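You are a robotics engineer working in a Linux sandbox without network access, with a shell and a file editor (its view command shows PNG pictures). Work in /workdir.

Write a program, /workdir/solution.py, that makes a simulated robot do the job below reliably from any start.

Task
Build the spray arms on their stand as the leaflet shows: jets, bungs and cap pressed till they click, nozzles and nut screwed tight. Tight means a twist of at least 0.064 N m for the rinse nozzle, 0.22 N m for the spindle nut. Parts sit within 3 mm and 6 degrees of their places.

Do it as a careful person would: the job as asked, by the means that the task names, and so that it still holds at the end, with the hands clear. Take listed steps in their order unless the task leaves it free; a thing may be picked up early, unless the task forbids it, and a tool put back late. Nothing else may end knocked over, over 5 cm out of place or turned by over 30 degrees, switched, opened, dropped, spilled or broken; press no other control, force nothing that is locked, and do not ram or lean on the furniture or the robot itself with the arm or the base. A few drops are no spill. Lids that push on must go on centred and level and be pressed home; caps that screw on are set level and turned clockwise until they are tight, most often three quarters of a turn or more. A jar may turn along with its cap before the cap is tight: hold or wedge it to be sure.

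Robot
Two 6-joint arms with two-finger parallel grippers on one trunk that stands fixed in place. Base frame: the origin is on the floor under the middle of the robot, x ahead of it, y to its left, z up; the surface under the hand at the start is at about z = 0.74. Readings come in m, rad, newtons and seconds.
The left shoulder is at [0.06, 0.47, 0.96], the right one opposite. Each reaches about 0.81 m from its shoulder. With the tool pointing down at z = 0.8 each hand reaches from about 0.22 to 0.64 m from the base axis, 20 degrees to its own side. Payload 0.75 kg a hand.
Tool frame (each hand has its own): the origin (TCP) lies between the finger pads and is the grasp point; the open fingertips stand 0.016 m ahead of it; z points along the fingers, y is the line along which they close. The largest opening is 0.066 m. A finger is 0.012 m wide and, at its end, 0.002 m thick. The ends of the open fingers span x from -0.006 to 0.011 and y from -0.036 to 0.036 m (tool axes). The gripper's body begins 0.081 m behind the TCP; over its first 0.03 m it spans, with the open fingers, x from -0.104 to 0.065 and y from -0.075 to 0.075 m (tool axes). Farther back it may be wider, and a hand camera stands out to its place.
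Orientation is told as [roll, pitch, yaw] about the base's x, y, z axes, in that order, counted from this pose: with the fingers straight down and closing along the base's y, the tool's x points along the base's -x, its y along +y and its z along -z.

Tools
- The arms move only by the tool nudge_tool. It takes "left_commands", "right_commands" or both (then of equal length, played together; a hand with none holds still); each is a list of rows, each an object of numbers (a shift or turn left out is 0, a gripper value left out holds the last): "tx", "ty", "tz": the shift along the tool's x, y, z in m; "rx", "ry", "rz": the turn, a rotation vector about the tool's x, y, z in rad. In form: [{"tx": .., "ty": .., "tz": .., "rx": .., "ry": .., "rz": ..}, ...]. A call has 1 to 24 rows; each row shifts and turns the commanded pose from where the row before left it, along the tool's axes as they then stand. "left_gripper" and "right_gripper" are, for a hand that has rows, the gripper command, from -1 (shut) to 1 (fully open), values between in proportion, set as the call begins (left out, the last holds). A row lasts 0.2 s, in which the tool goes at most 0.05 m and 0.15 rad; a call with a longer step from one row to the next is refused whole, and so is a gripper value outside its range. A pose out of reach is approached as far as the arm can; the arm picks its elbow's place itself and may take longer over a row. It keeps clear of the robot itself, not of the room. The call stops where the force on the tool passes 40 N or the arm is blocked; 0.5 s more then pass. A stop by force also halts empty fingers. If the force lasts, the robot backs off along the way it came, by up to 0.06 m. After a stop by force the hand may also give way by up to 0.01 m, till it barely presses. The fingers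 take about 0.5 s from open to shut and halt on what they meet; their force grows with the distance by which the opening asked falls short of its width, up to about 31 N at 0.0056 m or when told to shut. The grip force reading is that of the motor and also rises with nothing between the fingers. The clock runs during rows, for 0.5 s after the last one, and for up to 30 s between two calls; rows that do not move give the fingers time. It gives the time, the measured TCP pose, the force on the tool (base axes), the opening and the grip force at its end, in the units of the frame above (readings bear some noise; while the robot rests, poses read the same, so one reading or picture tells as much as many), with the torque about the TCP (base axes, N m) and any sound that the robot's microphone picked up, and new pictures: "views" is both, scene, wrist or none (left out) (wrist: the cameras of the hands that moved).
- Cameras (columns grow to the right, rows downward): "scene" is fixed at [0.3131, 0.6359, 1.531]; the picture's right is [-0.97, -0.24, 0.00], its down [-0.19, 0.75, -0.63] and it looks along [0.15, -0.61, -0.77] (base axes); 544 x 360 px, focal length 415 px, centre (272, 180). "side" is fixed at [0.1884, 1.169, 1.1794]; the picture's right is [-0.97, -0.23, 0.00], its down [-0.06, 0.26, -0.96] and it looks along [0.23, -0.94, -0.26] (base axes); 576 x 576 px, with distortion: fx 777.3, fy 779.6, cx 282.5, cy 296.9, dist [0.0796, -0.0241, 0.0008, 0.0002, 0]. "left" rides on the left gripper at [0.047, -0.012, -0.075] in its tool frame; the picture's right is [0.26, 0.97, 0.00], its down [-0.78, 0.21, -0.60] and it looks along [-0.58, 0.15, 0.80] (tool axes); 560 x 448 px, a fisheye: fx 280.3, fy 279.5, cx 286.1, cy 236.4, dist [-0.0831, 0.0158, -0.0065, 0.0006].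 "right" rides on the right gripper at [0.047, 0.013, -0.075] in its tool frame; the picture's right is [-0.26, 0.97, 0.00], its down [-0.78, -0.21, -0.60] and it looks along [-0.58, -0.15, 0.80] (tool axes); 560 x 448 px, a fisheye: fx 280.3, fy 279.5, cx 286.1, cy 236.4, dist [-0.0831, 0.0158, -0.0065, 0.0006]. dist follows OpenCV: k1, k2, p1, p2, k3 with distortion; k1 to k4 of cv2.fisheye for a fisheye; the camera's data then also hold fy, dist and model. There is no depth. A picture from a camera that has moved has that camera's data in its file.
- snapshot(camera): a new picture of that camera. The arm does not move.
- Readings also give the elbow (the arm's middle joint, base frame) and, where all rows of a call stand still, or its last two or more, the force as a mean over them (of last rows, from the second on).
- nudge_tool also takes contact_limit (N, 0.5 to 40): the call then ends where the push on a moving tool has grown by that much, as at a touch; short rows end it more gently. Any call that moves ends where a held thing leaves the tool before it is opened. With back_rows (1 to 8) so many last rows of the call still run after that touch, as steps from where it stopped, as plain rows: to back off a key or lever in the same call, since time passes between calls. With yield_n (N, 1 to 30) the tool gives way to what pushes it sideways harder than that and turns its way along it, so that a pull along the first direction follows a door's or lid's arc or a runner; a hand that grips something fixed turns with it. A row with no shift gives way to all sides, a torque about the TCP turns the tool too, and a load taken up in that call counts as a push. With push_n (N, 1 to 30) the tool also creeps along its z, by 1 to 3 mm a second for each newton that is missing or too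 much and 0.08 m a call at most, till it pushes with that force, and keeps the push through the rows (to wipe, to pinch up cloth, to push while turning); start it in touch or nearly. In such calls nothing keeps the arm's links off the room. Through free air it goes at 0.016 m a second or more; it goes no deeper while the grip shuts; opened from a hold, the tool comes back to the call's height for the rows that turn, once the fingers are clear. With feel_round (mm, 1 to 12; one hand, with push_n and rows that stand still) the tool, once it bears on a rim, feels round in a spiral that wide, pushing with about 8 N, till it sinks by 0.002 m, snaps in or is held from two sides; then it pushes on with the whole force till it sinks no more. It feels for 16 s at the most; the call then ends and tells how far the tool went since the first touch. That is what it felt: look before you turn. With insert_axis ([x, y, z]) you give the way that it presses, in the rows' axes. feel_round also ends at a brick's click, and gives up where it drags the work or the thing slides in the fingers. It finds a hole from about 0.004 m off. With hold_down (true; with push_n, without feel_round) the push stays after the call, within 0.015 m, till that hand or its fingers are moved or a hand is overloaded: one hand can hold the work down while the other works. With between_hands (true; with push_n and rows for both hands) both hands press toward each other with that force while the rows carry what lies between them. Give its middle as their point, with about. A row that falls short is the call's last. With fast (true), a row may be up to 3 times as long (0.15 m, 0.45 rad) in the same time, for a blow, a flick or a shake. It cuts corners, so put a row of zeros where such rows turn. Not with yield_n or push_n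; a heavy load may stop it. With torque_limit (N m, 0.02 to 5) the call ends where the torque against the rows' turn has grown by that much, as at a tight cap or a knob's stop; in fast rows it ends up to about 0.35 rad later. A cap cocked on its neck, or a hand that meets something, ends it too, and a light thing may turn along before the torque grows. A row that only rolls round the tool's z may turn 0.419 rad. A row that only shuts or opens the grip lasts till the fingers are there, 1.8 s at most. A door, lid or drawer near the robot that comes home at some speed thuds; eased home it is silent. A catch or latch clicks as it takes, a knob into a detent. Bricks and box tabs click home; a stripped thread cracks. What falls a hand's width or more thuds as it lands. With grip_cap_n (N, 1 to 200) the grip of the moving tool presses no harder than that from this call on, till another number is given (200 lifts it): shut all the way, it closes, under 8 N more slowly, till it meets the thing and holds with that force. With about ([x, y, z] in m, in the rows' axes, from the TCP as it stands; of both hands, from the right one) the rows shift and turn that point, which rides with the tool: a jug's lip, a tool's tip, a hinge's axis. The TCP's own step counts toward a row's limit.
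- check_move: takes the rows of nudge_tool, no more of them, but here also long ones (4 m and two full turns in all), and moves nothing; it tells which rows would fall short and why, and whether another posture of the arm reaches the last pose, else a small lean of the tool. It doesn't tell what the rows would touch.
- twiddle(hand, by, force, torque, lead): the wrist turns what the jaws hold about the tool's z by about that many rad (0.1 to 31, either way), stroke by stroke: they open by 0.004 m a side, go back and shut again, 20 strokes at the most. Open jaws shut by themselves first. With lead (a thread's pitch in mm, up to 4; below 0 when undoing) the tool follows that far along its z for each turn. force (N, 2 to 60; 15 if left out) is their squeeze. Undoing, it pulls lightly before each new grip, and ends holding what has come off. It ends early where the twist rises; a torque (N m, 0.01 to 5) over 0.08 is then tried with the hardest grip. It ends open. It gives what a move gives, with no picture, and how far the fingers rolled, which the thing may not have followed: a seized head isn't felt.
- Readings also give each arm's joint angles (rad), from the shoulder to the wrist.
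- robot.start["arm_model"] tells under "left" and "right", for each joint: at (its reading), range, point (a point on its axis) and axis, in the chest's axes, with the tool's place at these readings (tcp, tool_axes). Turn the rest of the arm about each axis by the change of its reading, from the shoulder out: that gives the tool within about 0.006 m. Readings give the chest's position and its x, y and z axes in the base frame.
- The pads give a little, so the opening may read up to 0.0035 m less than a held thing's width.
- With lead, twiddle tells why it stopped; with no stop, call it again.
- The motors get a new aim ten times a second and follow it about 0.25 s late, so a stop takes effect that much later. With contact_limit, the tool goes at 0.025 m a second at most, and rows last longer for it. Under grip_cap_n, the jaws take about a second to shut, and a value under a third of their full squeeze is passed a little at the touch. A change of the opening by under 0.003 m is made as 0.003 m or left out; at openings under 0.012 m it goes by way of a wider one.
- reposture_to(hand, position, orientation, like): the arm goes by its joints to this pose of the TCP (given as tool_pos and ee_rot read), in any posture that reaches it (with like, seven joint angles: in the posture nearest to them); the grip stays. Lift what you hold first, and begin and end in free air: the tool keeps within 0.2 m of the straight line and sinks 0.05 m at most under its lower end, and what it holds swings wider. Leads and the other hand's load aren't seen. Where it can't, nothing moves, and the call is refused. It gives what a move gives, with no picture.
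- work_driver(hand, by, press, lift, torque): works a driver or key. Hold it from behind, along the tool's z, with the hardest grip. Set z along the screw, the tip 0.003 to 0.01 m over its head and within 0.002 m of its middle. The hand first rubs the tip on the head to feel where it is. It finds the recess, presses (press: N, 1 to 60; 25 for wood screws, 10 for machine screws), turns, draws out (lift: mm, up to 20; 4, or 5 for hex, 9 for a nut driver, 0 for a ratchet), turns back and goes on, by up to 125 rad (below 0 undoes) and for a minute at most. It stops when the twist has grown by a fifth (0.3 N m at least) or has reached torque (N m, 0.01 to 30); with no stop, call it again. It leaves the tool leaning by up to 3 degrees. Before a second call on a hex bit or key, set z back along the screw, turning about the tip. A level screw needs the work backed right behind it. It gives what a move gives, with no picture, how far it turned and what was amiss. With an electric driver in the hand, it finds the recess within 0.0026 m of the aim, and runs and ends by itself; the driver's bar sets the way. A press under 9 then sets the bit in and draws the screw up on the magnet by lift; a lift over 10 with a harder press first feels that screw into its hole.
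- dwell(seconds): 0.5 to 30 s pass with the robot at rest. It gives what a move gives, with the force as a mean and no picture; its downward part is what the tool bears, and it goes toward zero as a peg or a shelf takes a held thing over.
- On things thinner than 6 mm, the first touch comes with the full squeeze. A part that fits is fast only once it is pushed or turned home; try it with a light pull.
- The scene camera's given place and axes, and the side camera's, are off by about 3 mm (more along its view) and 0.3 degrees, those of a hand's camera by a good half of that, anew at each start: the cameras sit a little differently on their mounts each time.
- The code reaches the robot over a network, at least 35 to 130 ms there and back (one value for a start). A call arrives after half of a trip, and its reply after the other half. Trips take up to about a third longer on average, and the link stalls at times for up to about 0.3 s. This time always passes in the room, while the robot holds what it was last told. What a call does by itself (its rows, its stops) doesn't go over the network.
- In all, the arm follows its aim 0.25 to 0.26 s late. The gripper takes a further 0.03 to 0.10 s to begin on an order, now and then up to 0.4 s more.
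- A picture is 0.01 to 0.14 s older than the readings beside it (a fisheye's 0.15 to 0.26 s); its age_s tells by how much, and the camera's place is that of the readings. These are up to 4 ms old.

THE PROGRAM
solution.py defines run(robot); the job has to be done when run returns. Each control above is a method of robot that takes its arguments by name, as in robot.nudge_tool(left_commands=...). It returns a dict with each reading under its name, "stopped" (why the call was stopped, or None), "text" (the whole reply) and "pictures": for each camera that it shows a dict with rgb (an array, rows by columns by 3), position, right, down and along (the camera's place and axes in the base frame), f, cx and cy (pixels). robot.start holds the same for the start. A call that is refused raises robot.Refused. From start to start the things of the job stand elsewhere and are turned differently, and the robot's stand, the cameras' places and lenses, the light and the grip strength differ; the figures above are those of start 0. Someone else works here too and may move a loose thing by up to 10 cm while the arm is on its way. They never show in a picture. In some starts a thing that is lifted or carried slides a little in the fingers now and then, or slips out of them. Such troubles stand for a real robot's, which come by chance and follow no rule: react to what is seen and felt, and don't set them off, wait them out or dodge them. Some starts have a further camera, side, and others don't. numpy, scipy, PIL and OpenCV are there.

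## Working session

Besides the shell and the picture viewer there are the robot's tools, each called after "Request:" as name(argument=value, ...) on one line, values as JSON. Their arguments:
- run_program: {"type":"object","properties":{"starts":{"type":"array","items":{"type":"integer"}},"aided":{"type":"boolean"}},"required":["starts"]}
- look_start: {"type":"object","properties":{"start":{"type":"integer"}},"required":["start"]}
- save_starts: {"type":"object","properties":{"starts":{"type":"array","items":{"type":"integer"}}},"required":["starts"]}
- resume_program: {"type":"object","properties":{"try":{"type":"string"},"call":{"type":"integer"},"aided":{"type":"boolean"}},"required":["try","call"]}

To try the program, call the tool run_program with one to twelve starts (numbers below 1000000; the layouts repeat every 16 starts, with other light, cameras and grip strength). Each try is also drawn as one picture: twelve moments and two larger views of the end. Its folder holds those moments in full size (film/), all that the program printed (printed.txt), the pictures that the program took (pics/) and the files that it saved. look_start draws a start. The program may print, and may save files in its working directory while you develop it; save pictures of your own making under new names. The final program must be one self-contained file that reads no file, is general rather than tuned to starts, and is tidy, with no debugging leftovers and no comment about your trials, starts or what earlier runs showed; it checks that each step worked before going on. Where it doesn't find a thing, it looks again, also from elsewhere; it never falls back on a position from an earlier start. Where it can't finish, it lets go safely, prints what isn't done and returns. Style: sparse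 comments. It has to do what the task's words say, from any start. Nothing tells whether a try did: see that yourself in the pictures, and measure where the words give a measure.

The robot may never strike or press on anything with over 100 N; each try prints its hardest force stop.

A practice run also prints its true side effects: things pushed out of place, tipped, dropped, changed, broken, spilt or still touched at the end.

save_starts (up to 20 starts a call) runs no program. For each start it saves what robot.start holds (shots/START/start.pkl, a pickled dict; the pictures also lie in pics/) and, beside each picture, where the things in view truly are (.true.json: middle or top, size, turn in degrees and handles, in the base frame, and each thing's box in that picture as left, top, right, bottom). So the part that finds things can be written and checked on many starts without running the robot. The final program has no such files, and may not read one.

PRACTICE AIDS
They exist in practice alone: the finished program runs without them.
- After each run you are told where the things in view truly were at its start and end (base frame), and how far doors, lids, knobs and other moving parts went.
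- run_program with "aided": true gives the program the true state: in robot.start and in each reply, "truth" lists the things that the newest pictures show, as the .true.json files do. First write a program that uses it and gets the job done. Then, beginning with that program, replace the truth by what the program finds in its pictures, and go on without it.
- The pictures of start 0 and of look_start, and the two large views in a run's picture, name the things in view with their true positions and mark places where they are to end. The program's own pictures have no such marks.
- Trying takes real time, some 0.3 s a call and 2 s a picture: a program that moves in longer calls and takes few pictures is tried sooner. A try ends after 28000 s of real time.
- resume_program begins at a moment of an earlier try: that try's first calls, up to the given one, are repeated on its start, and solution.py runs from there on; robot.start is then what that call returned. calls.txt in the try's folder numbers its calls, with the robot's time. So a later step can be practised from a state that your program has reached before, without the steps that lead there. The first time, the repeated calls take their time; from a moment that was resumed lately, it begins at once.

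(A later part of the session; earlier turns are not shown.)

```bash
cd /workdir && cat src/e_arm.py src/f_models.py src/g_cal.py
```

```text
class Arm:
    """Moves a hand to true poses, allowing for the calibration and for the joints' friction."""

    BAND = np.array([1.9, 2.3, 7.0, 2.5, 3.8, 3.0]) * 1e-3
    SAG = np.array([0, 0.0395, 0.030, 0.06, 0.06, 0])
    STIFFNESS = np.array([68.0, 270.0, 220.0, 60.0, 130.0, 12.0])

    def __init__(self, robot, side):
        self.robot, self.side = robot, side
        self.chain = Chain(robot.start["arm_model"][side], np.array(robot.start["chest position"]))
        self.offsets, self.trim = np.zeros(6), np.eye(4)
        self.take(robot.start)
        picture = robot.start["pictures"][side]
        self.mount = inv(self.reading) @ camera_pose(picture)
        self.aim, self.bias, self.lean = self.q.copy(), np.zeros(6), np.zeros(6)
        self.weight = 0.0

    def take(self, reply):
        side, self.reply = self.side, reply
        self.reading = frame(reply[side + "_tool_pos"],
                             Rotation.from_euler("xyz", reply[side + "_ee_rot"]).as_matrix() @ DOWN)
        q = self.chain.from_readings(reply[side + "_joint angles"])
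        J = self.chain.jacobian(q)
        noise = np.diag([0.25] * 3 + [1.2] * 3) ** 2
        self.q = q + J.T @ np.linalg.solve(J @ J.T + noise, gap(self.reading, self.chain.pose(q)))
        self.opening = reply[side + "_grip_width"]

    def pose_at(self, q):
        return self.chain.pose(q + self.offsets) @ self.trim

    @property
    def pose(self):
        return self.pose_at(self.q)

    def eye(self):
        eye = Eye(self.reply["pictures"][self.side], self.pose @ self.mount)
        eye.arm, eye.q, eye.opening = self, self.q, self.opening
        eye.mask(self.fingers(self.opening))
        return eye

    def fingers(self, opening):
        return [apply(inv(self.mount), (piece + EY * opening / 2) * (1, side, 1)) for side in (-1, 1) for piece in FINGER]

    def joints(self, T):
        return self.chain.joints(T @ inv(self.trim)) - self.offsets

    def give(self, q, force, point=(0, 0, 0)):
        """How far the joints' aims have to lead for a point of the tool to push with this force."""
        return force @ self.chain.jacobian(q, apply(self.chain.pose(q), point))[:3] / self.STIFFNESS

    def friction(self, q):
        """The middle and the half width of the band of leads within which the joints stay at rest."""
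        T = self.chain.pose(q)
        lead = self.SAG * self.chain.jacobian(q, T[:3, 3] - 0.12 * T[:3, 2])[2]
        if self.weight:
            lead = lead + self.give(q, EZ * self.weight)
        return lead + self.bias, self.BAND + np.abs(lead) * (0, 0.6, 0, 0, 0, 0)

    def lead(self, q):
        return self.friction(q)[0]

    def sync(self):
        """Makes the commanded pose a known one again, without moving."""
        self.aim, self.lean = self.q + self.lead(self.q), np.zeros(6)
        T = self.chain.pose(self.aim)
        self.take(self.robot.reposture_to(
            hand=self.side, position=T[:3, 3].tolist(), like=list(self.reply[self.side + "_joint angles"]),
            orientation=Rotation.from_matrix(T[:3, :3] @ DOWN).as_euler("xyz").tolist()))

    def send(self, aims, opening=None, look=False, **more):
        """Plays the joint aims, one to a row."""
        if opening is not None:
            more[self.side + "_gripper"] = float(np.clip(opening / (33 * MM) - 1, -1, 1))
        rows, last = [], self.chain.pose(self.aim)
        for q in aims:
            T = self.chain.pose(q)
            step = inv(last) @ T
            rows.append(dict(zip(("tx", "ty", "tz", "rx", "ry", "rz"),
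                                 np.r_[step[:3, 3], turn_of(step[:3, :3])].tolist())))
            last = T
        self.sounds = ""
        for first in range(0, len(rows), 24):
            views = {"views": "wrist"} if look and first + 24 >= len(rows) else {}
            self.take(self.robot.nudge_tool(**{self.side + "_commands": rows[first:first + 24]}, **more, **views))
            self.sounds += str(self.reply.get("heard") or "")
            if self.reply["stopped"]:
                self.aim, self.lean = self.q + self.lead(self.q), np.zeros(6)
                raise Trouble(f"the {self.side} arm was stopped: {self.reply['stopped']}")
        self.aim = aims[-1]

    def follow(self, path, rest=0, learn=True, push=0.0, **more):
        """Goes through the joint positions. Each aim leads by the dead band on the side that the joint moves to."""
        aims, last, begin = [], self.q, self.q
        lead, band = self.friction(self.q)
        lean = np.clip((self.aim - self.q - lead) / band, -1, 1)
        for q in path:
            lean = np.clip(lean + (q - last) / 0.0005, -1, 1)
            lead, band = self.friction(q)
            aims.append(q + lead + lean * band + (self.give(q, -EZ * push) if push else 0))
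            last = q
        self.send(split(self.chain, self.aim, aims, 2.9 if more.get("fast") else 1) + aims[-1:] * rest, **more)
        self.lean = lean
        if learn:
            ran = (np.abs(lean) == 1) & ((self.q - begin) * lean > 0.002)
            self.bias += np.where(ran, 0.08 * np.clip(path[-1] - self.q, -0.01, 0.01), 0)

    def line(self, goal, speed=0.03, start=None):
        start = self.pose if start is None else start
        d = gap(goal, start)
        return [self.joints(moved(start, d * s)) for s in eased(max(norm(d[:3]), 0.25 * norm(d[3:])), speed)]

    def arc(self, goal, speed=0.044, start=None):
        start = self.q if start is None else start
        d = self.joints(goal) - start
        size = max(norm(goal[:3, 3] - self.pose_at(start)[:3, 3]), 0.33 * np.abs(d[:5]).max(), 0.25 * abs(d[5]))
        return [start + d * s for s in eased(size, speed)]

    def creep(self, point, shift, rows=1, **more):
        """Shifts a point of the tool a little with the three big joints; the wrist, which sticks, stays at rest."""
        J = self.chain.jacobian(self.q + self.offsets, apply(self.pose, point))[:3, :3]
        dq = np.r_[np.linalg.solve(J, shift), 0, 0, 0]
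        way = np.sign(dq) * (np.abs(dq) > 0.0005)
        lead, band = self.friction(self.q)
        slack = self.q + lead + way * band - self.aim
        start = self.aim + np.where(way * slack > 0, slack, 0) * np.where(way != self.lean, 1, 0.5)
        self.send([start + dq * np.abs(way) * (k + 1) / rows for k in range(rows)], **more)
        self.lean = np.where(way != 0, way, self.lean)

    def settle(self, point, goal, tolerance=(0.6 * MM, 1.2 * MM), tries=6):
        """Brings a point of the tool to the goal, within a level and an upright tolerance."""
        for k in range(tries + 1):
            miss = goal - apply(self.pose, point)
            if k == tries or (norm(miss[:2]) < tolerance[0] and abs(miss[2]) < tolerance[1]):
                return miss
            self.creep(point, miss * (0.8, 0.8, 0.8 if abs(miss[2]) > 0.6 * tolerance[1] else 0))

    def grip(self, opening, rest=0, **more):
        self.send([self.aim] * (1 + rest), opening, **more)


def camera_pose(picture):
    return frame(picture["position"], nearest_turn(np.array([picture["right"], picture["down"], picture["along"]]).T))


def eased(length, speed):
    """Shares of a way, one to a row, that slow down toward its end."""
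    left, step = [0.0], max(0.2 * speed, min(speed, 1.5 * MM))
    while left[-1] + 1.3 * step < length:
        left.append(left[-1] + step)
        step = min(2.5 * step, speed)
    return [1 - d / max(length, 1e-9) for d in left[::-1]]


def split(chain, start, aims, scale=1):
    """The aims, with more of them put in where a step is too long for one row."""
    out = []
    for q in aims:
        d = gap(chain.pose(q), chain.pose(start))
        n = int(max(norm(d[:3]) / 0.045, norm(d[3:]) / 0.135, np.abs(q - start).max() / 0.2) / scale) + 1
        out += [start + (q - start) * (k + 1) / n for k in range(n)]
        start = q
    return out


SPINDLE = 121 * MM


def finger_shape():
    s = Shape()
    for a, b, step, weight in (((-0.5, 0, 15.7), (7.2, 0, 15.7), 0.8, 1.5),
                               ((-2.42, 0.19, 13), (-23.4, 6, -45), 2, 1),
                               ((8.59, 3.01, 13.5), (16.89, 21, -28), 2, 1),
                               ((1.74, 1.95, -8), (-26.95, 6.16, -45), 3, 0.3),
                               ((2.99, 2.56, -8), (7.62, 4.54, -30), 3, 0.5)):
        s.line(np.array(a) * MM, np.array(b) * MM, step * MM, weight)
    return s


def stand_shape():
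    """The low cradles lie on the x axis, the high ones on the y axis."""
    s = Shape()
    half, top = 110 * MM, 6 * MM
    corners = np.array([(1, 1, 0), (-1, 1, 0), (-1, -1, 0), (1, -1, 0), (1, 1, 0)]) * half
    s.path(corners + EZ * top, step=5 * MM)
    s.path(corners, step=5 * MM, weight=0.4)
    s.box(corners[2], corners[0] + EZ * top)
    s.column((0, 0), (half, half), 0, top)
    for u, v, wide, outer, inner, seat, ear in ((EX, EY, 21.3, 21.7, 17.4, 30, 39.7), (EY, EX, 15.4, 15.9, 11.2, 68, 77.8)):
        for end in (-1, 1):
            def at(a, b, z):
                return (end * u * (89.25 + 5.85 * a) + v * b + EZ * z) * MM
            s.box(at(-1, -wide, 6), at(1, wide, seat))
            s.column(at(0, 0, 0), at(1, outer, 0) - at(0, 0, 0), 0, ear * MM)
            for k in (-1, 1):
                s.box(at(-1, k * wide, seat), at(1, k * (inner + wide) / 2, (seat + ear) / 2))
                for b, z, weight in ((outer, ear, 1), (inner, seat, 1), (wide, 6, 0.5)):
                    s.line(at(-1, k * b, z), at(1, k * b, z), 3 * MM, weight)
                s.line(at(k, -inner, seat), at(k, inner, seat))
                s.line(at(k, -wide, 6), at(k, wide, 6), weight=0.5)
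                for a in (-1, 1):
                    s.path([at(a, k * wide, 6), at(a, k * wide, seat), at(a, k * outer, ear), at(a, k * inner, seat)])
    s.drum(21.6 * MM, top, 21.6 * MM, 18.5 * MM, n=3, weight=0.5)
    s.drum(19.2 * MM, 18.5 * MM, 19.2 * MM, 22.4 * MM, n=0)
    s.drum(5.85 * MM, 22.4 * MM, 5.85 * MM, 91.3 * MM, n=16, weight=0.5)
    s.drum(4.9 * MM, 91.3 * MM, 4.9 * MM, 119.8 * MM, n=8, weight=0.5)
    for r, z, n, weight in ((21.6, 6, 24, 0.5), (21.6, 18.5, 24, 0.5), (19.2, 22.5, 36, 1), (5.85, 91.3, 12, 0.5),
                            (3.9, 120.7, 12, 1)):
        s.circle(r * MM, z * MM, n=n, weight=weight)
    s.column((0, 0), (0, 0), 21.6 * MM, 23 * MM)
    s.column((0, 0), (0, 0), 5.85 * MM, SPINDLE)
    return s


def lathe(profile, marks=(), faint=()):
    """A round thing from its outline (radius, height in mm) and further circles that show on it."""
    s = Shape()
    outline = np.array(profile) * MM
    for (r0, z0), (r1, z1) in zip(outline, outline[1:]):
        if z1 > z0:
            s.drum(r0, z0, r1, z1, n=int((z1 - z0) / (1.8 * MM)))
    for k, (r, z) in enumerate(list(profile) + list(marks)):
        s.circle(r * MM, z * MM, n=int(np.clip(3 * r, 10, 32)), weight=0.25 if k in faint else 1.0)
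    return s


def bar(length, width, height, holes):
    s = Shape()
    x, y, h = length / 2 * MM, width / 2 * MM, height * MM
    corners = np.array([(x, y, 0), (-x, y, 0), (-x, -y, 0), (x, -y, 0), (x, y, 0)])
    s.box(corners[2], corners[0] + EZ * h)
    s.column((0, 0), (x, y), 0, h)
    s.path(corners + EZ * h, step=5 * MM)
    s.path(corners, step=5 * MM, weight=0.3)
    s.circle(6.3 * MM, h, n=16)
    for at, r in holes:
        for end in (-1, 1):
            s.circle(r * MM, h, (end * at * MM, 0), n=14)
    return s


def tray(collars, pegs=()):
    s = Shape()
    x, y, r, z = 163 * MM, 99.7 * MM, 13 * MM, 4.5 * MM
    for k, (u, v) in enumerate(((1, 1), (-1, 1), (-1, -1), (1, -1))):
        s.circle(r, z, (u * (x - r), v * (y - r)), 4, arc=(k * np.pi / 2, (k + 1) * np.pi / 2))
    s.box((-x, -y, 0), (x, y, 4 * MM))
    s.column((0, 0), (x, y), 0, 4 * MM)
    for k in (-1, 1):
        s.line((r - x, k * y, z), (x - r, k * y, z), 7 * MM)
        s.line((k * x, r - y, z), (k * x, y - r, z), 7 * MM)
        s.column((0, k * (y - 2.5 * MM)), (x - 3 * MM, 0), 3 * MM, 11 * MM)
        s.column((k * (x - 2.5 * MM), 0), (0, y - 3 * MM), 3 * MM, 11 * MM)
    for a, b, outer, inner in np.reshape(collars, (-1, 4)) * MM:
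        s.drum(outer, 4 * MM, outer, 13 * MM, (a, b), 0)
        s.column((a, b), (0, 0), outer, 13 * MM)
        s.circle(outer, 13 * MM, (a, b), 14, 0.6)
        s.circle(inner, 13 * MM, (a, b), 10, 0.6)
        s.circle(outer, 4 * MM, (a, b), 14, 0.3)
    for at in np.reshape(pegs, (-1, 2)) * MM:
        s.column(at, (0, 0), 13 * MM, 11 * MM)
        s.column(at, (0, 0), 5 * MM, 17 * MM)
    return s


class Kind:
    """A kind of thing, with sizes in mm. Its frame lies in the middle of its underside; it is gripped at height hold."""

    def __init__(self, name, colour, shape, width, height, length=0, hold=0, stem=0, bore=0, weight=0):
        self.name, self.colour, self.shape, self.weight = name, colour, shape, weight
        self.width, self.height, self.length, self.hold, self.stem, self.bore = (
            v * MM for v in (width, height, length, hold, stem, bore))
        self.middle = frame(EZ * self.height / 2)


def plug(tip, stem, head, crown, marks=()):
    return lathe([(tip, 0), (stem, 2.4), (stem, 8), (head, 8), (head, 19), (crown, 21)], marks, [1])


JET = Kind("jet", "blue", plug(2.8, 4.1, 7.45, 5.5, [(2.4, 21)]), 15, 21, hold=15.5, stem=8)
BUNG = Kind("bung", "black", plug(4.5, 5.8, 10.9, 9), 22, 21, hold=15.5, stem=8)
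NOZZLE = Kind("nozzle", "brass", plug(2.6, 3.9, 9.45, 7.5, [(1, 21)]), 19, 21, hold=15.5, stem=8)
RING = Kind("ring", "white", lathe([(16, 0), (16, 8)], [(6.4, 8)]), 32, 8, hold=4, bore=12.8)
SPACER = Kind("spacer", "grey", lathe([(10.6, 0), (10.6, 20)], [(6.8, 20)], [0]), 21.5, 20, hold=10, bore=13.6)
NUT = Kind("nut", "black", lathe([(14, 0), (14, 4), (17.3, 4), (17.3, 15.3), (16.3, 16)], [(5.5, 16)], [0, 1, 3]), 35, 16,
           hold=10)
CAP = Kind("cap", "red", lathe([(8.8, 0), (8.8, 8.4), (9, 12.4), (7, 14.4), (3, 15.8)], (), [3, 4]), 18, 16, hold=6.5)
WIDE = Kind("wide arm", (-1, 0, 1), bar(300, 32.3, 18, [(40, 4.3), (72, 4.3), (104, 4.3), (136, 6.1)]), 32, 18, 300,
            hold=8, weight=4.6)
NARROW = Kind("narrow arm", (-1, 0, 1), bar(264, 20.2, 14, [(58, 4.1), (118, 4.1)]), 20, 14, 264, hold=6.5, weight=2)
STAND = Kind("stand", (-1, 0, 0.8), stand_shape(), 220, 6, 220)
TRAY = Kind("tray", (1, -1.4, 0), tray([]), 200, 4, 326)
TRAYS = (Kind("tray", None, tray([(x, y, 8.6, 4.7) for x in (-75, -25, 25) for y in (-59.5, -14.5)]
                                 + [(80, y, 10.5, 6.6) for y in (-59.5, -14.5)]), 200, 4, 326),
         Kind("tray", None, tray([(x, y, 8.1, 4.5) for x in (-100, -55) for y in (60, 12)], [(0, 64), (0, 10)]), 200, 4, 326))


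class Thing:
    def __init__(self, kind, T):
        self.kind, self.T = kind, T

    @property
    def middle(self):
        return apply(self.T, EZ * self.kind.height / 2)

    @property
    def lying(self):
        return abs(self.T[2, 2]) < 0.6

    @property
    def bottom(self):
        return apply(self.T, self.kind.shape.points)[:, 2].min()

    def columns(self):
        """Rows of x, y, heading, half length, half width, rounding and top."""
        kind, (x, y, z) = self.kind, self.middle
        if kind.length:
            rows = np.array(kind.shape.columns)
            rows[:, :2] = apply(self.T, rows[:, :3])[:, :2]
            rows[:, 2] = heading(self.T[:3, 0])
            rows[:, 6] += self.T[2, 3] + abs(self.T[2, 0]) * kind.length / 2
            return rows
        r, h = kind.width / 2, kind.height / 2
        if self.lying:
            return np.array([(x, y, heading(self.T[:3, 2]), h - 3 * MM, r - 3 * MM, 3 * MM, z + r)])
        return np.array([(x, y, 0, 0, 0, r, z + h)])


def beside(columns, P):
    """The level distance of each point from each column, negative inside."""
    x, y, yaw, a, b, r, _ = columns.T.astype(P.dtype)
    dx, dy = P[..., :1] - x, P[..., 1:2] - y
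    u, v = np.abs(dx * np.cos(yaw) + dy * np.sin(yaw)) - a, np.abs(dy * np.cos(yaw) - dx * np.sin(yaw)) - b
    return outside(u, v) - r


def outside(u, v):
    return np.sqrt(np.maximum(u, 0) ** 2 + np.maximum(v, 0) ** 2) + np.minimum(np.maximum(u, v), 0)
def fit_mount(arm, eyes):
    """Finds the camera's true place on the tool from the fingers' edges."""
    nominal, shape, sights = arm.mount, finger_shape(), []
    for eye in eyes:
        eye.mask([])
        for side in (-1, 1):
            finger = frame(EY * side * eye.opening / 2, np.diag([1.0, side, 1.0]))
            sights.append(Sight(eye, shape, lambda x, F=finger: inv(moved(nominal, x)) @ F))
    fit = Fit(sights, [2 * MM] * 3 + [0.002] * 3).search().refine()
    arm.mount = moved(nominal, fit.x)
    return fit.share


def cross_matrix(v):
    return np.cross(np.eye(3), v)


class Calibration:
    """Finds both arms' joint offsets, and the places of marks that rest on the table, from sightings of these."""

    ARM = [0.025, 0.025, 0.025, 0.05, 0.05, 0.05] + [0.7 * MM] * 3 + [0.004] * 3
    NOISE = np.diag([0.6 * MM] * 3 + [0.002] * 3) ** 2

    def __init__(self, arms):
        self.arms, self.marks, self.sightings = arms, [], []
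        self.x, self.mean, self.spread = np.zeros(24), np.zeros(24), np.array(self.ARM * 2)
        self.cov = np.diag(self.spread ** 2)

    def add_mark(self, thing, spread):
        self.marks.append(thing)
        place = np.r_[thing.T[:2, 3], heading(thing.T[:3, 0])]
        self.x, self.mean = np.r_[self.x, place], np.r_[self.mean, place]
        self.spread = np.r_[self.spread, spread, spread, 4 * spread]
        self.solve()

    def slopes(self, arm, q, mark):
        """The camera's pose, and how its gap to a pose that rides on the mark changes with the unknowns."""
        k, m = 12 * self.arms.index(arm), 24 + 3 * self.marks.index(mark)
        tool = arm.pose_at(q)
        camera, R = tool @ arm.mount, tool[:3, :3]
        A = np.zeros((6, len(self.x)))
        A[:, k:k + 6] = arm.chain.jacobian(q + arm.offsets, camera[:3, 3])
        A[:3, k + 6:k + 9], A[3:, k + 9:k + 12] = R, R
        A[:3, k + 9:k + 12] = -cross_matrix(camera[:3, 3] - tool[:3, 3]) @ R
        A[:2, m:m + 2] = -np.eye(2)
        A[:, m + 2] = -np.r_[np.cross(EZ, camera[:3, 3] - mark.T[:3, 3]), EZ]
        return camera, A

    def sight(self, eye, mark, least):
        """Looks for the mark in the picture, and keeps the sighting if this share of its edges is found."""
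        camera, A = self.slopes(eye.arm, eye.q, mark)
        sight = Sight(eye, mark.kind.shape, lambda x: inv(moved(camera, x)) @ mark.T)
        if sight.select(np.zeros(6)) < 80:
            return 0.0
        fit = Fit([sight], A @ self.cov @ A.T + 4 * self.NOISE).search().refine()
        if fit.share > least and fit.count > 60:
            seen = inv(mark.T) @ moved(camera, fit.x)
            self.sightings.append((eye.arm, eye.q, mark, seen, np.linalg.inv(fit.cov + self.NOISE)))
        return fit.share

    def solve(self):
        for k in range(3):
            H = np.diag(self.spread ** -2.0)
            b = H @ (self.mean - self.x)
            self.misses = []
            for arm, q, mark, seen, W in self.sightings:
                camera, A = self.slopes(arm, q, mark)
                r = gap(mark.T @ seen, camera)
                self.misses.append(np.sqrt(r @ W @ r))
                W = W / (1 + (self.misses[-1] / 6) ** 2 * (k > 0))
                H, b = H + A.T @ W @ A, b + A.T @ W @ r
            self.cov = np.linalg.inv(H)
            self.x += self.cov @ b
            for arm, x in zip(self.arms, self.x[:24].reshape(2, 12)):
                arm.offsets, arm.trim = x[:6].copy(), moved(np.eye(4), x[6:])
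            for mark, x in zip(self.marks, self.x[24:].reshape(-1, 3)):
                mark.T = flat(x[0], x[1], TABLE, x[2])
```

```bash
cd /workdir && cat src/h_look.py src/i_world.py
```

```text
def sheet(xs, ys, z):
    return np.stack(np.meshgrid(xs, ys, [z], indexing="ij"), -1)[:, :, 0]


def peaks(score, size, count):
    found = np.argwhere(score == ndimage.maximum_filter(score, size))
    return [tuple(p) for p in found[np.argsort(-score[tuple(found.T)])[:count]]]


def plate_places(eyes, kind, count, cell=4 * MM):
    """Likely poses of a flat oblong that shows more of its tint than what lies round it."""
    P = sheet(np.arange(0.2, 0.9, cell), np.arange(-0.7, 0.7, cell), TABLE + kind.height + 2 * MM)
    slope, views = 0, 1e-6
    for eye in eyes:
        uv = eye.project(P)
        colour = cv2.GaussianBlur(np.log(eye.sample(eye.rgb, uv) + 8) @ np.float32(kind.colour), (0, 0), 1.0)
        seen = cv2.erode((eye.sample(eye.room, uv) > 1).astype(np.uint8), np.ones((3, 3)))[..., None]
        g = np.stack(np.gradient(colour), -1) * seen
        slope, views = slope + g / (norm(g, axis=2, keepdims=True) + 0.015), views + seen
    slope = cv2.GaussianBlur((slope / views).astype(np.float32), (0, 0), 1.2)
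    half = kind.length / 2, kind.width / 2
    best, turned = np.zeros(P.shape[:2]), np.zeros(P.shape[:2])
    for yaw in np.arange(0, np.pi / (2 if half[0] == half[1] else 1), 3 * DEG):
        score = np.zeros(P.shape[:2], np.float32)
        for k in range(4):
            out, side = along(yaw + k * np.pi / 2)[:2], along(yaw + (k + 1) * np.pi / 2)[:2]
            inward = slope @ np.float32(-out / 40)
            for s in np.linspace(-0.85, 0.85, 10):
                offset = out * half[k % 2] + s * side * half[1 - k % 2]
                score += np.roll(inward, np.round(-offset / cell).astype(int), (0, 1))
        turned[score > best] = yaw
        best = np.maximum(best, score)
    return [flat(*P[p][:2], TABLE, turned[p]) for p in peaks(best, 15, count)]


def best_views(eyes, point, count):
    """The pictures that show the point, the nearest and steepest first."""
    def worth(eye):
        d = eye.T[:3, 3] - point
        room = eye.sample(eye.room, eye.project(point))[0] * norm(d) / eye.f[0]
        return min(room / (25 * MM), 1) * d[2] / (d @ d) * (apply(inv(eye.T), point)[2] > 0)
    return [eye for eye in sorted(eyes, key=worth)[::-1][:count] if worth(eye) > 0]


def fit_in(eyes, kind, T, spread, tries=2500):
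    """Fits a thing's pose to several pictures, each of which may be off a little."""
    def pose(x):
        return moved(T @ kind.middle, x) @ inv(kind.middle)

    def sight(eye, k):
        camera = inv(eye.T)
        return Sight(eye, kind.shape, lambda x: camera @ pose(x[:6] + np.r_[x[k:k + 2], 0, 0, 0, 0]))

    play = [0.7 * MM if len(eyes) > 1 else 1e-6] * 2 * len(eyes)
    fit = Fit([sight(eye, 6 + 2 * k) for k, eye in enumerate(eyes)], np.r_[spread, play]).search(tries=tries).refine()
    fit.T = pose(fit.x[:6])
    return fit


def ramp(v, low, high):
    return np.clip((v - low) * (1 / (high - low)), 0, 1)


def colour_gain(eyes, stand):
    """The gain for each colour that gives the stand's plate its usual look."""
    P = apply(stand.T, np.stack(grid(*[np.linspace(-0.1, 0.1, 15)] * 2, [6 * MM]), 1))
    found = np.vstack([eye.sample(eye.rgb, eye.project(P))[eye.clear(eye.project(P))] for eye in eyes])
    return (np.array([130, 140, 146]) / (np.median(found, 0) + 8)).astype(np.float32)


def likeness(colours, rgb, gain):
    """How much each pixel looks like each of the named colours, from 0 to 1."""
    r, g, b = (np.log((rgb[..., k] + 8) * gain[k]) for k in range(3))
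    red, yellow, glare = r - g, g - b, ramp(rgb[..., 1], 228, 250)
    grey = ramp(r - b, 0.28, 0.16) * ramp(r - b, -0.1, -0.03) * ramp(np.abs(red), 0.2, 0.1)
    rules = {
        "blue": lambda: ramp(b - r, 0.25, 0.6) * ramp(yellow, -0.1, -0.25),
        "red": lambda: ramp(red, 0.4, 0.7),
        "brass": lambda: ramp(yellow, 0.3, 0.55) * ramp(red, -0.15, -0.05) * ramp(red, 0.6, 0.45),
        "black": lambda: (ramp(r - b, 0.42, 0.28) * ramp(r - b, -0.1, -0.03) * ramp(np.abs(red), 0.22, 0.14)
                          * ramp(g + r - b, 5.35, 5.15) * (1 - glare)),
        "grey": lambda: np.maximum(grey, glare * ramp(yellow, 0.15, 0.08)),
        "white": lambda: np.maximum(grey * ramp(g, 4.85, 5.1), glare * ramp(yellow, 0.15, 0.08)),
        "wood": lambda: np.maximum(ramp(yellow, 0.09, 0.16) * ramp(g, 4.1, 4.4), 0.8 * ramp(rgb[..., 1], 246, 252))}
    return [rules[colour]() for colour in colours]


def weights(eye, P):
    """Where a sheet of points lies in the picture, and how well it is seen there."""
    uv, d = eye.project(P[::4, ::4]), eye.T[:3, 3] - P[::4, ::4]
    coarse = np.float32(np.dstack([uv, (0.2 * d[..., 2] / (d * d).sum(-1)) ** 2]))
    fine = cv2.warpAffine(coarse, np.eye(2, 3) * 4, P.shape[1::-1], borderMode=cv2.BORDER_REPLICATE)
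    return fine[..., :2], fine[..., 2] * (eye.sample(eye.room, fine[..., :2]) > 3)


def chart(eyes, P, colours):
    """The likeness of a sheet of points to each colour, as a mean over the pictures, and how well they are seen."""
    total, weight = np.zeros((len(colours),) + P.shape[:2], np.float32), 1e-4
    for eye in eyes:
        uv, w = weights(eye, P)
        seen, weight = w > 0.003, weight + w * (w > 0.003)
        for layer, like in zip(total, likeness(colours, eye.sample(eye.rgb, uv)[seen], eye.gain)):
            layer[seen] += w[seen] * like
    return total / weight, weight


def disc(radius, size):
    steps = np.arange(-size, size + 1)
    return np.clip(radius + 0.5 - np.hypot(*np.meshgrid(steps, steps)), 0, 1).astype(np.float32)


def blob_scores(like, radius):
    """How much each cell of a chart looks like the middle of a spot of this radius."""
    inner, outer = (disc(r, int(radius) + 7) for r in (0.9 * radius, radius + 6))
    outer -= disc(radius + 2, int(radius) + 7)
    return cv2.filter2D(like, -1, inner / inner.sum() - 0.8 * outer / outer.sum())


def circle_scores(eyes, P, kind):
    """How much the sheet looks like the rim and the bore of the kind's top."""
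    cell, field, weight = P[1, 0, 0] - P[0, 0, 0], 0, 0.05
    for eye in eyes:
        uv, w = weights(eye, P)
        gx, gy = np.gradient(eye.sample(eye.tone[..., 1], uv))
        field, weight = field + w * (gx + 1j * gy) ** 2 / (gx * gx + gy * gy + 60), weight + w
    steps = np.arange(-int(kind.width / cell), int(kind.width / cell) + 1) * cell
    z = steps[:, None] + 1j * steps + 1e-9
    rims = sum(np.exp(-((np.abs(z) - d / 2) / cell) ** 2) / d for d in (kind.width, kind.bore))
    kernel, field = rims / rims.sum() * (z / np.abs(z)) ** 2, field / weight
    return cv2.filter2D(field.real, -1, kernel.real) + cv2.filter2D(field.imag, -1, kernel.imag)


def postures(kind):
    """The ways in which a round part can rest: its attitude and the height of its middle."""
    ways = [(np.eye(3), kind.height / 2)]
    if not kind.bore:
        ways.append((spin(0, np.pi), kind.height / 2))
    if kind.height > 0.7 * kind.width:
        ways += [(spin(2, a) @ spin(1, np.pi / 2), kind.width / 2) for a in np.arange(0, 6.2, np.pi / 6)]
    return ways


def silhouette(eye, kind, T, P):
    origin = apply(inv(T), eye.T[:3, 3])
    behind = 2 * apply(inv(T), P.reshape(-1, 3)) - origin
    return np.float32(kind.shape.hides(origin, np.float32(behind)).reshape(P.shape[:2]))


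def identify(eyes, kind, point, floor, known=None):
    """The best fit of a loose round part near the point, over all its postures; known is its axis as last seen."""
    reach, cell = 8, 1.25 * MM
    steps = np.arange(-22 - reach, 23 + reach) * cell
    P = sheet(point[0] + steps, point[1] + steps, floor + 10 * MM)
    cues = []
    for eye in eyes:
        uv = eye.project(P)
        cues.append((likeness([kind.colour], eye.sample(eye.rgb, uv), eye.gain)[0] - 0.35) * (eye.sample(eye.room, uv) > 1))

    def guess(R, height):
        T = frame((point[0], point[1], floor + height), R) @ inv(kind.middle)
        score = sum(cv2.matchTemplate(cue, silhouette(eye, kind, T, P[reach:-reach, reach:-reach]), cv2.TM_CCORR)
                    for eye, cue in zip(eyes, cues))
        shift = np.array(np.unravel_index(score.argmax(), score.shape)) - reach
        return score.max(), moved(T, np.r_[shift * cell * (not kind.bore or R[2, 2] < 0.5), 0, 0, 0, 0])

    def fitted(T):
        lean = (0.1, 0.1, 0.2) if abs(T[2, 2]) < 0.5 else (0.06, 0.06, 0.001)
        fit = fit_in(eyes, kind, T, (3 * MM if kind.bore else 2 * MM,) * 2 + (1.3 * MM,) + lean, 600)
        fit.cover = sum((cue * silhouette(eye, kind, fit.T, P)).sum() for eye, cue in zip(eyes, cues)) / full
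        fit.score = fit.share + 0.4 * np.clip(fit.cover, -0.5, 1.5) - 0.12 * (T[2, 2] < 0.5 and not kind.stem)
        fit.score += 0.06 * (known is not None and known @ fit.T[:3, 2] > 0.8)
        return fit

    guesses = sorted((guess(*posture) for posture in postures(kind)), key=lambda g: -g[0])
    standing, lying = ([T for _, T in guesses if (abs(T[2, 2]) > 0.5) == up] for up in (True, False))
    full = 1 + 0.65 * sum((silhouette(eye, kind, standing[0], P) * (cue != 0)).sum() for eye, cue in zip(eyes, cues))
    fits = [fitted(T) for T in standing + lying[:2]]
    if kind.stem:
        T, head = max(fits[2:], key=lambda fit: fit.score).T, frame(EZ * (kind.height + kind.stem) / 2)
        fits.append(fitted(T @ head @ frame(R=spin(0, np.pi)) @ inv(head)))
    return max(fits, key=lambda fit: fit.score)
class Goal:
    """A part's place on the stand: on the spindle, or in a hole of the bar that is its carrier."""

    def __init__(self, kind, z, yaw=0.0, x=0, carrier=None):
        self.kind, self.carrier = kind, carrier
        self.local = flat(x * MM, 0, z * MM, yaw)
        self.entry = kind.stem if carrier else SPINDLE - z * MM
        self.filled, self.done, self.proud = False, False, 0.0


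def leaflet():
    wide, narrow = Goal(WIDE, 32), Goal(NARROW, 70, np.pi / 2)
    return [[Goal(RING, 24)], [wide],
            [Goal(JET, 10, x=k * x, carrier=wide) for x in (40, 72, 104) for k in (-1, 1)],
            [Goal(BUNG, 10, x=k * 136, carrier=wide) for k in (-1, 1)],
            [Goal(SPACER, 50)], [narrow],
            [Goal(NOZZLE, 6, x=k * x, carrier=narrow) for x in (58, 118) for k in (-1, 1)],
            [Goal(RING, 84)], [Goal(NUT, 92)], [Goal(CAP, 111)]]


def hand_balls(opening):
    """Balls (x, y, z, radius in the tool's frame) that enclose the fingers and, generously, the gripper's body."""
    finger = [(x, side * (y + opening / 2 / MM), z, r) for side in (-1, 1) for z, y, r, xs in (
        (14.6, 1.1, 1.1, (-0.5, 3.4, 7.3)), (10, 2.4, 2.3, (-1.5, 3.3, 8)), (3, 4.4, 3.5, (-3, 2.5, 8)),
        (-6, 7, 5, (-5, 1.5, 8)), (-18, 10.5, 7.5, (-8, 0.5, 9)), (-34, 14.5, 10, (-13, -1, 11)),
        (-52, 15, 11, (-18, -1, 16)), (-70, 15, 11, (-18, -1, 16))) for x in xs]
    body = [(x, y, -91, 14) for x in np.linspace(-96, 57, 8) for y in np.linspace(-67, 67, 7)]
    return np.array(finger + body + [(0, 0, z, 60) for z in (-150, -200)]) * MM


class World:
    """What is known of the table and the things on it."""

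    CELL = 4 * MM
    XS, YS = np.arange(0.1, 0.95, CELL), np.arange(-0.75, 0.75, CELL)

    def __init__(self):
        self.stand, self.trays, self.loose, self.phantoms = None, [], [], []
        self.steps = leaflet()
        self.goals = [goal for step in self.steps for goal in step]
        self.inland = self.leeway = np.ones((len(self.XS), len(self.YS)), np.float32)

    def pose(self, goal):
        return (self.pose(goal.carrier) if goal.carrier else self.stand.T) @ goal.local

    def built(self):
        return [Thing(g.kind, raised(self.pose(g), g.proud)) for g in self.goals if g.filled]

    def columns(self, without=None):
        things = [self.stand] + self.trays + self.built() + [t for t in self.loose if t is not without]
        return np.vstack([thing.columns() for thing in things])

    def floor(self, P, kind=None):
        """The height of the table, tray or plate, or of a ring's peg."""
        columns = np.vstack([thing.columns() for thing in [self.stand] + self.trays])
        broad = (columns[:, 4] > 50 * MM) | ((columns[:, 5] == 13 * MM) & (kind is RING))
        return np.where(beside(columns[broad], P) < 0, columns[broad, 6], TABLE).max(-1)

    def lookup(self, chart, P):
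        i, j = (np.clip(np.round((P[..., k] - v[0]) / self.CELL), 0, len(v) - 1).astype(int)
                for k, v in enumerate((self.XS, self.YS)))
        return chart[i, j]

    def map_table(self, eyes):
        """Charts how far each spot lies from the end of the bare table, and from what stands on its far side."""
        P = sheet(self.XS, self.YS, TABLE)
        (wood,), seen = chart(eyes, P, ["wood"])
        ours = beside(np.vstack([t.columns()[:1] for t in [self.stand] + self.trays]), P).min(-1) < 8 * MM
        other = ndimage.binary_opening(np.pad(((wood < 0.55) | (seen < 0.003)) & ~ours, 6, "edge"), np.ones((11, 11)))
        other = other[6:-6, 6:-6]
        tall = other & (P[..., 0] > 0.58) & (np.abs(P[..., 1]) < 0.4) | (P[..., 0] > 0.9)
        self.inland, self.leeway = ((ndimage.distance_transform_edt(~m) - ndimage.distance_transform_edt(m)) * self.CELL
                                    for m in (other, tall))

    def clearance(self, T, balls, without=None):
        """The least gap between the balls, at each of the tool poses, and anything else."""
        C = (balls[:, :3] @ T[:, :3, :3].transpose(0, 2, 1) + T[:, None, :3, 3] + EZ * 2 * MM).astype(np.float32)
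        radius, height = np.broadcast_to(np.float32(balls[:, 3]), C.shape[:2]), C[..., 2] - TABLE
        gaps = np.minimum(height, self.lookup(self.leeway, C) + 0.3 * height + 10 * MM) - radius
        for column in self.columns(without):
            near = C[..., 2] - radius < column[6] + 25 * MM
            P = C[near]
            gaps[near] = np.minimum(gaps[near], outside(beside(column[None], P)[:, 0], P[:, 2] - column[6]) - radius[near])
        return gaps.min(1)

    def shade(self, eye):
        """Masks the fingers, and all that stands higher than a loose part."""
        solids = eye.arm.fingers(eye.opening)
        for x, y, yaw, a, b, r, top in self.columns():
            if top > TABLE + 30 * MM:
                corners = np.stack(grid((-a - r, a + r), (-b - r, b + r), (TABLE + 25 * MM, top)), 1)
                C = apply(inv(eye.T) @ flat(x, y, 0, yaw), corners)
                solids += [C] * int(C[:, 2].min() > 5 * MM)
        eye.mask(solids)

    def find_stand(self, eyes):
        """Its best fit anywhere in the pictures, turned the way nearest to how it last stood."""
        fits = [fit_in(best_views(eyes, T[:3, 3], 2), STAND, T @ frame(R=spin(2, k * np.pi / 2)),
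                       (5 * MM, 5 * MM, 3 * MM, 0.005, 0.005, 0.03))
                for T in plate_places(eyes, STAND, 3) for k in (0, 1)]
        fit = max(fits, key=lambda fit: fit.share * (fit.count > 100))
        if fit.share < 0.62 or fit.count <= 100:
            return None
        last = heading(self.stand.T[:3, 0]) if self.stand else 0.0
        return Thing(STAND, flat(*fit.T[:2, 3], TABLE, last + wrap(heading(fit.T[:3, 0]) - last, np.pi)))

    def find_trays(self, eyes):
        def collars(views, kind, T):
            fit = fit_in(views, kind, T, (MM, MM, MM, 0.002, 0.002, 0.005), 600)
            return np.concatenate([s.hit[s.weight == 0.6] for s in fit.sights] + [[0]]).mean(), kind, fit.T

        found = []
        for T in plate_places(eyes, TRAY, 5):
            views = best_views(eyes, T[:3, 3], 3)
            rim = fit_in(views, TRAY, T, (4 * MM, 4 * MM, 2 * MM, 0.005, 0.005, 0.03))
            if rim.share > 0.72 and rim.count > 130 and all(norm(rim.T[:3, 3] - f[0][2][:3, 3]) > 0.15 for f in found):
                found.append([max((collars(views, kind, rim.T @ frame(R=spin(2, a))) for a in (0, np.pi)),
                                  key=lambda c: c[0]) for kind in TRAYS])
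            if len(found) == 2:
                break
        best = max(([f[k] for f, k in zip(found, order)] for order in ((0, 1), (1, 0))), key=lambda c: sum(t[0] for t in c))
        self.trays = [Thing(kind, flat(*T[:2, 3], TABLE, heading(T[:3, 0]))) for _, kind, T in best]

    def find_bar(self, eyes, kind):
        fits = [fit_in(best_views(eyes, T[:3, 3], 3), kind, raised(T, self.floor(T[:3, 3]) - TABLE),
                       (4 * MM, 4 * MM, 2 * MM, 0.02, 0.02, 0.03)) for T in plate_places(eyes, kind, 3)]
        return [Thing(kind, fit.T) for fit in sorted(fits, key=lambda fit: -fit.share) if fit.share > 0.75 and fit.count > 150][:1]

    def find_round(self, eyes, kind, P, like, allowed):
        """As many parts of the kind as are wanted; the doubtful ones come last."""
        count, found = self.wanted(kind), []
        charts = [lambda z=z: circle_scores(eyes, P + EZ * z * MM, kind) for z in {SPACER: [7], RING: [5, -5]}.get(kind, [])]
        for score in (make() for make in charts + [lambda: blob_scores(like, kind.width / 2 / (P[1, 0, 0] - P[0, 0, 0]))]):
            for p in peaks(score * allowed, 7, count + 4):
                sure = [part for fit, part in found if credible(fit, kind)]
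                views = best_views(eyes, P[p], 3)
                if len(sure) == count:
                    return sure
                if score[p] < 0.15 or not views or any(
                        norm((P[p] - t.middle)[:2]) < 0.45 * t.kind.width for t in self.loose + sure + self.mistakes(kind)):
                    continue
                fit = identify(views, kind, P[p], self.floor(P[p], kind))
                part = Thing(kind, fit.T)
                if credible(fit, kind, 0.15) and all(norm(part.middle - t.middle) > 0.7 * kind.width for _, t in found):
                    part.fit = fit
                    found.append((fit, part))
        return [part for fit, part in sorted(found, key=lambda f: -f[0].score - credible(f[0], kind))][:count]

    def mistakes(self, kind):
        return [thing for thing in self.phantoms if thing.kind is kind]

    def wanted(self, kind):
        return sum(g.kind is kind and not g.filled for g in self.goals)

    def find_parts(self, eyes):
        """Lists the loose parts anew."""
        self.loose = []
        for eye in eyes:
            self.shade(eye)
        for kind in (WIDE, NARROW):
            self.loose += self.find_bar(eyes, kind) if self.wanted(kind) else []
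        P = sheet(np.arange(0.2, 0.8, 1.5 * MM), np.arange(-0.62, 0.56, 1.5 * MM), TABLE + 14 * MM)
        allowed = self.lookup(self.inland, P) > 5 * MM
        for column in np.vstack([self.stand.columns()[1:]] + [t.columns() for t in self.built() + self.loose if t.kind.length]):
            allowed &= beside(column[None], np.float32(P))[..., 0] > 3 * MM
        kinds = [kind for kind in (JET, NOZZLE, CAP, NUT, BUNG, RING, SPACER) if self.wanted(kind)]
        for kind, like in zip(kinds, chart(eyes, P, [kind.colour for kind in kinds])[0]):
            self.loose += self.find_round(eyes, kind, P, like, allowed)


def credible(fit, kind, mercy=0.0):
    return fit.count > 25 and fit.share > 0.68 - mercy and fit.cover > (-0.4 if kind is SPACER else 0.15) - 2 * mercy
```

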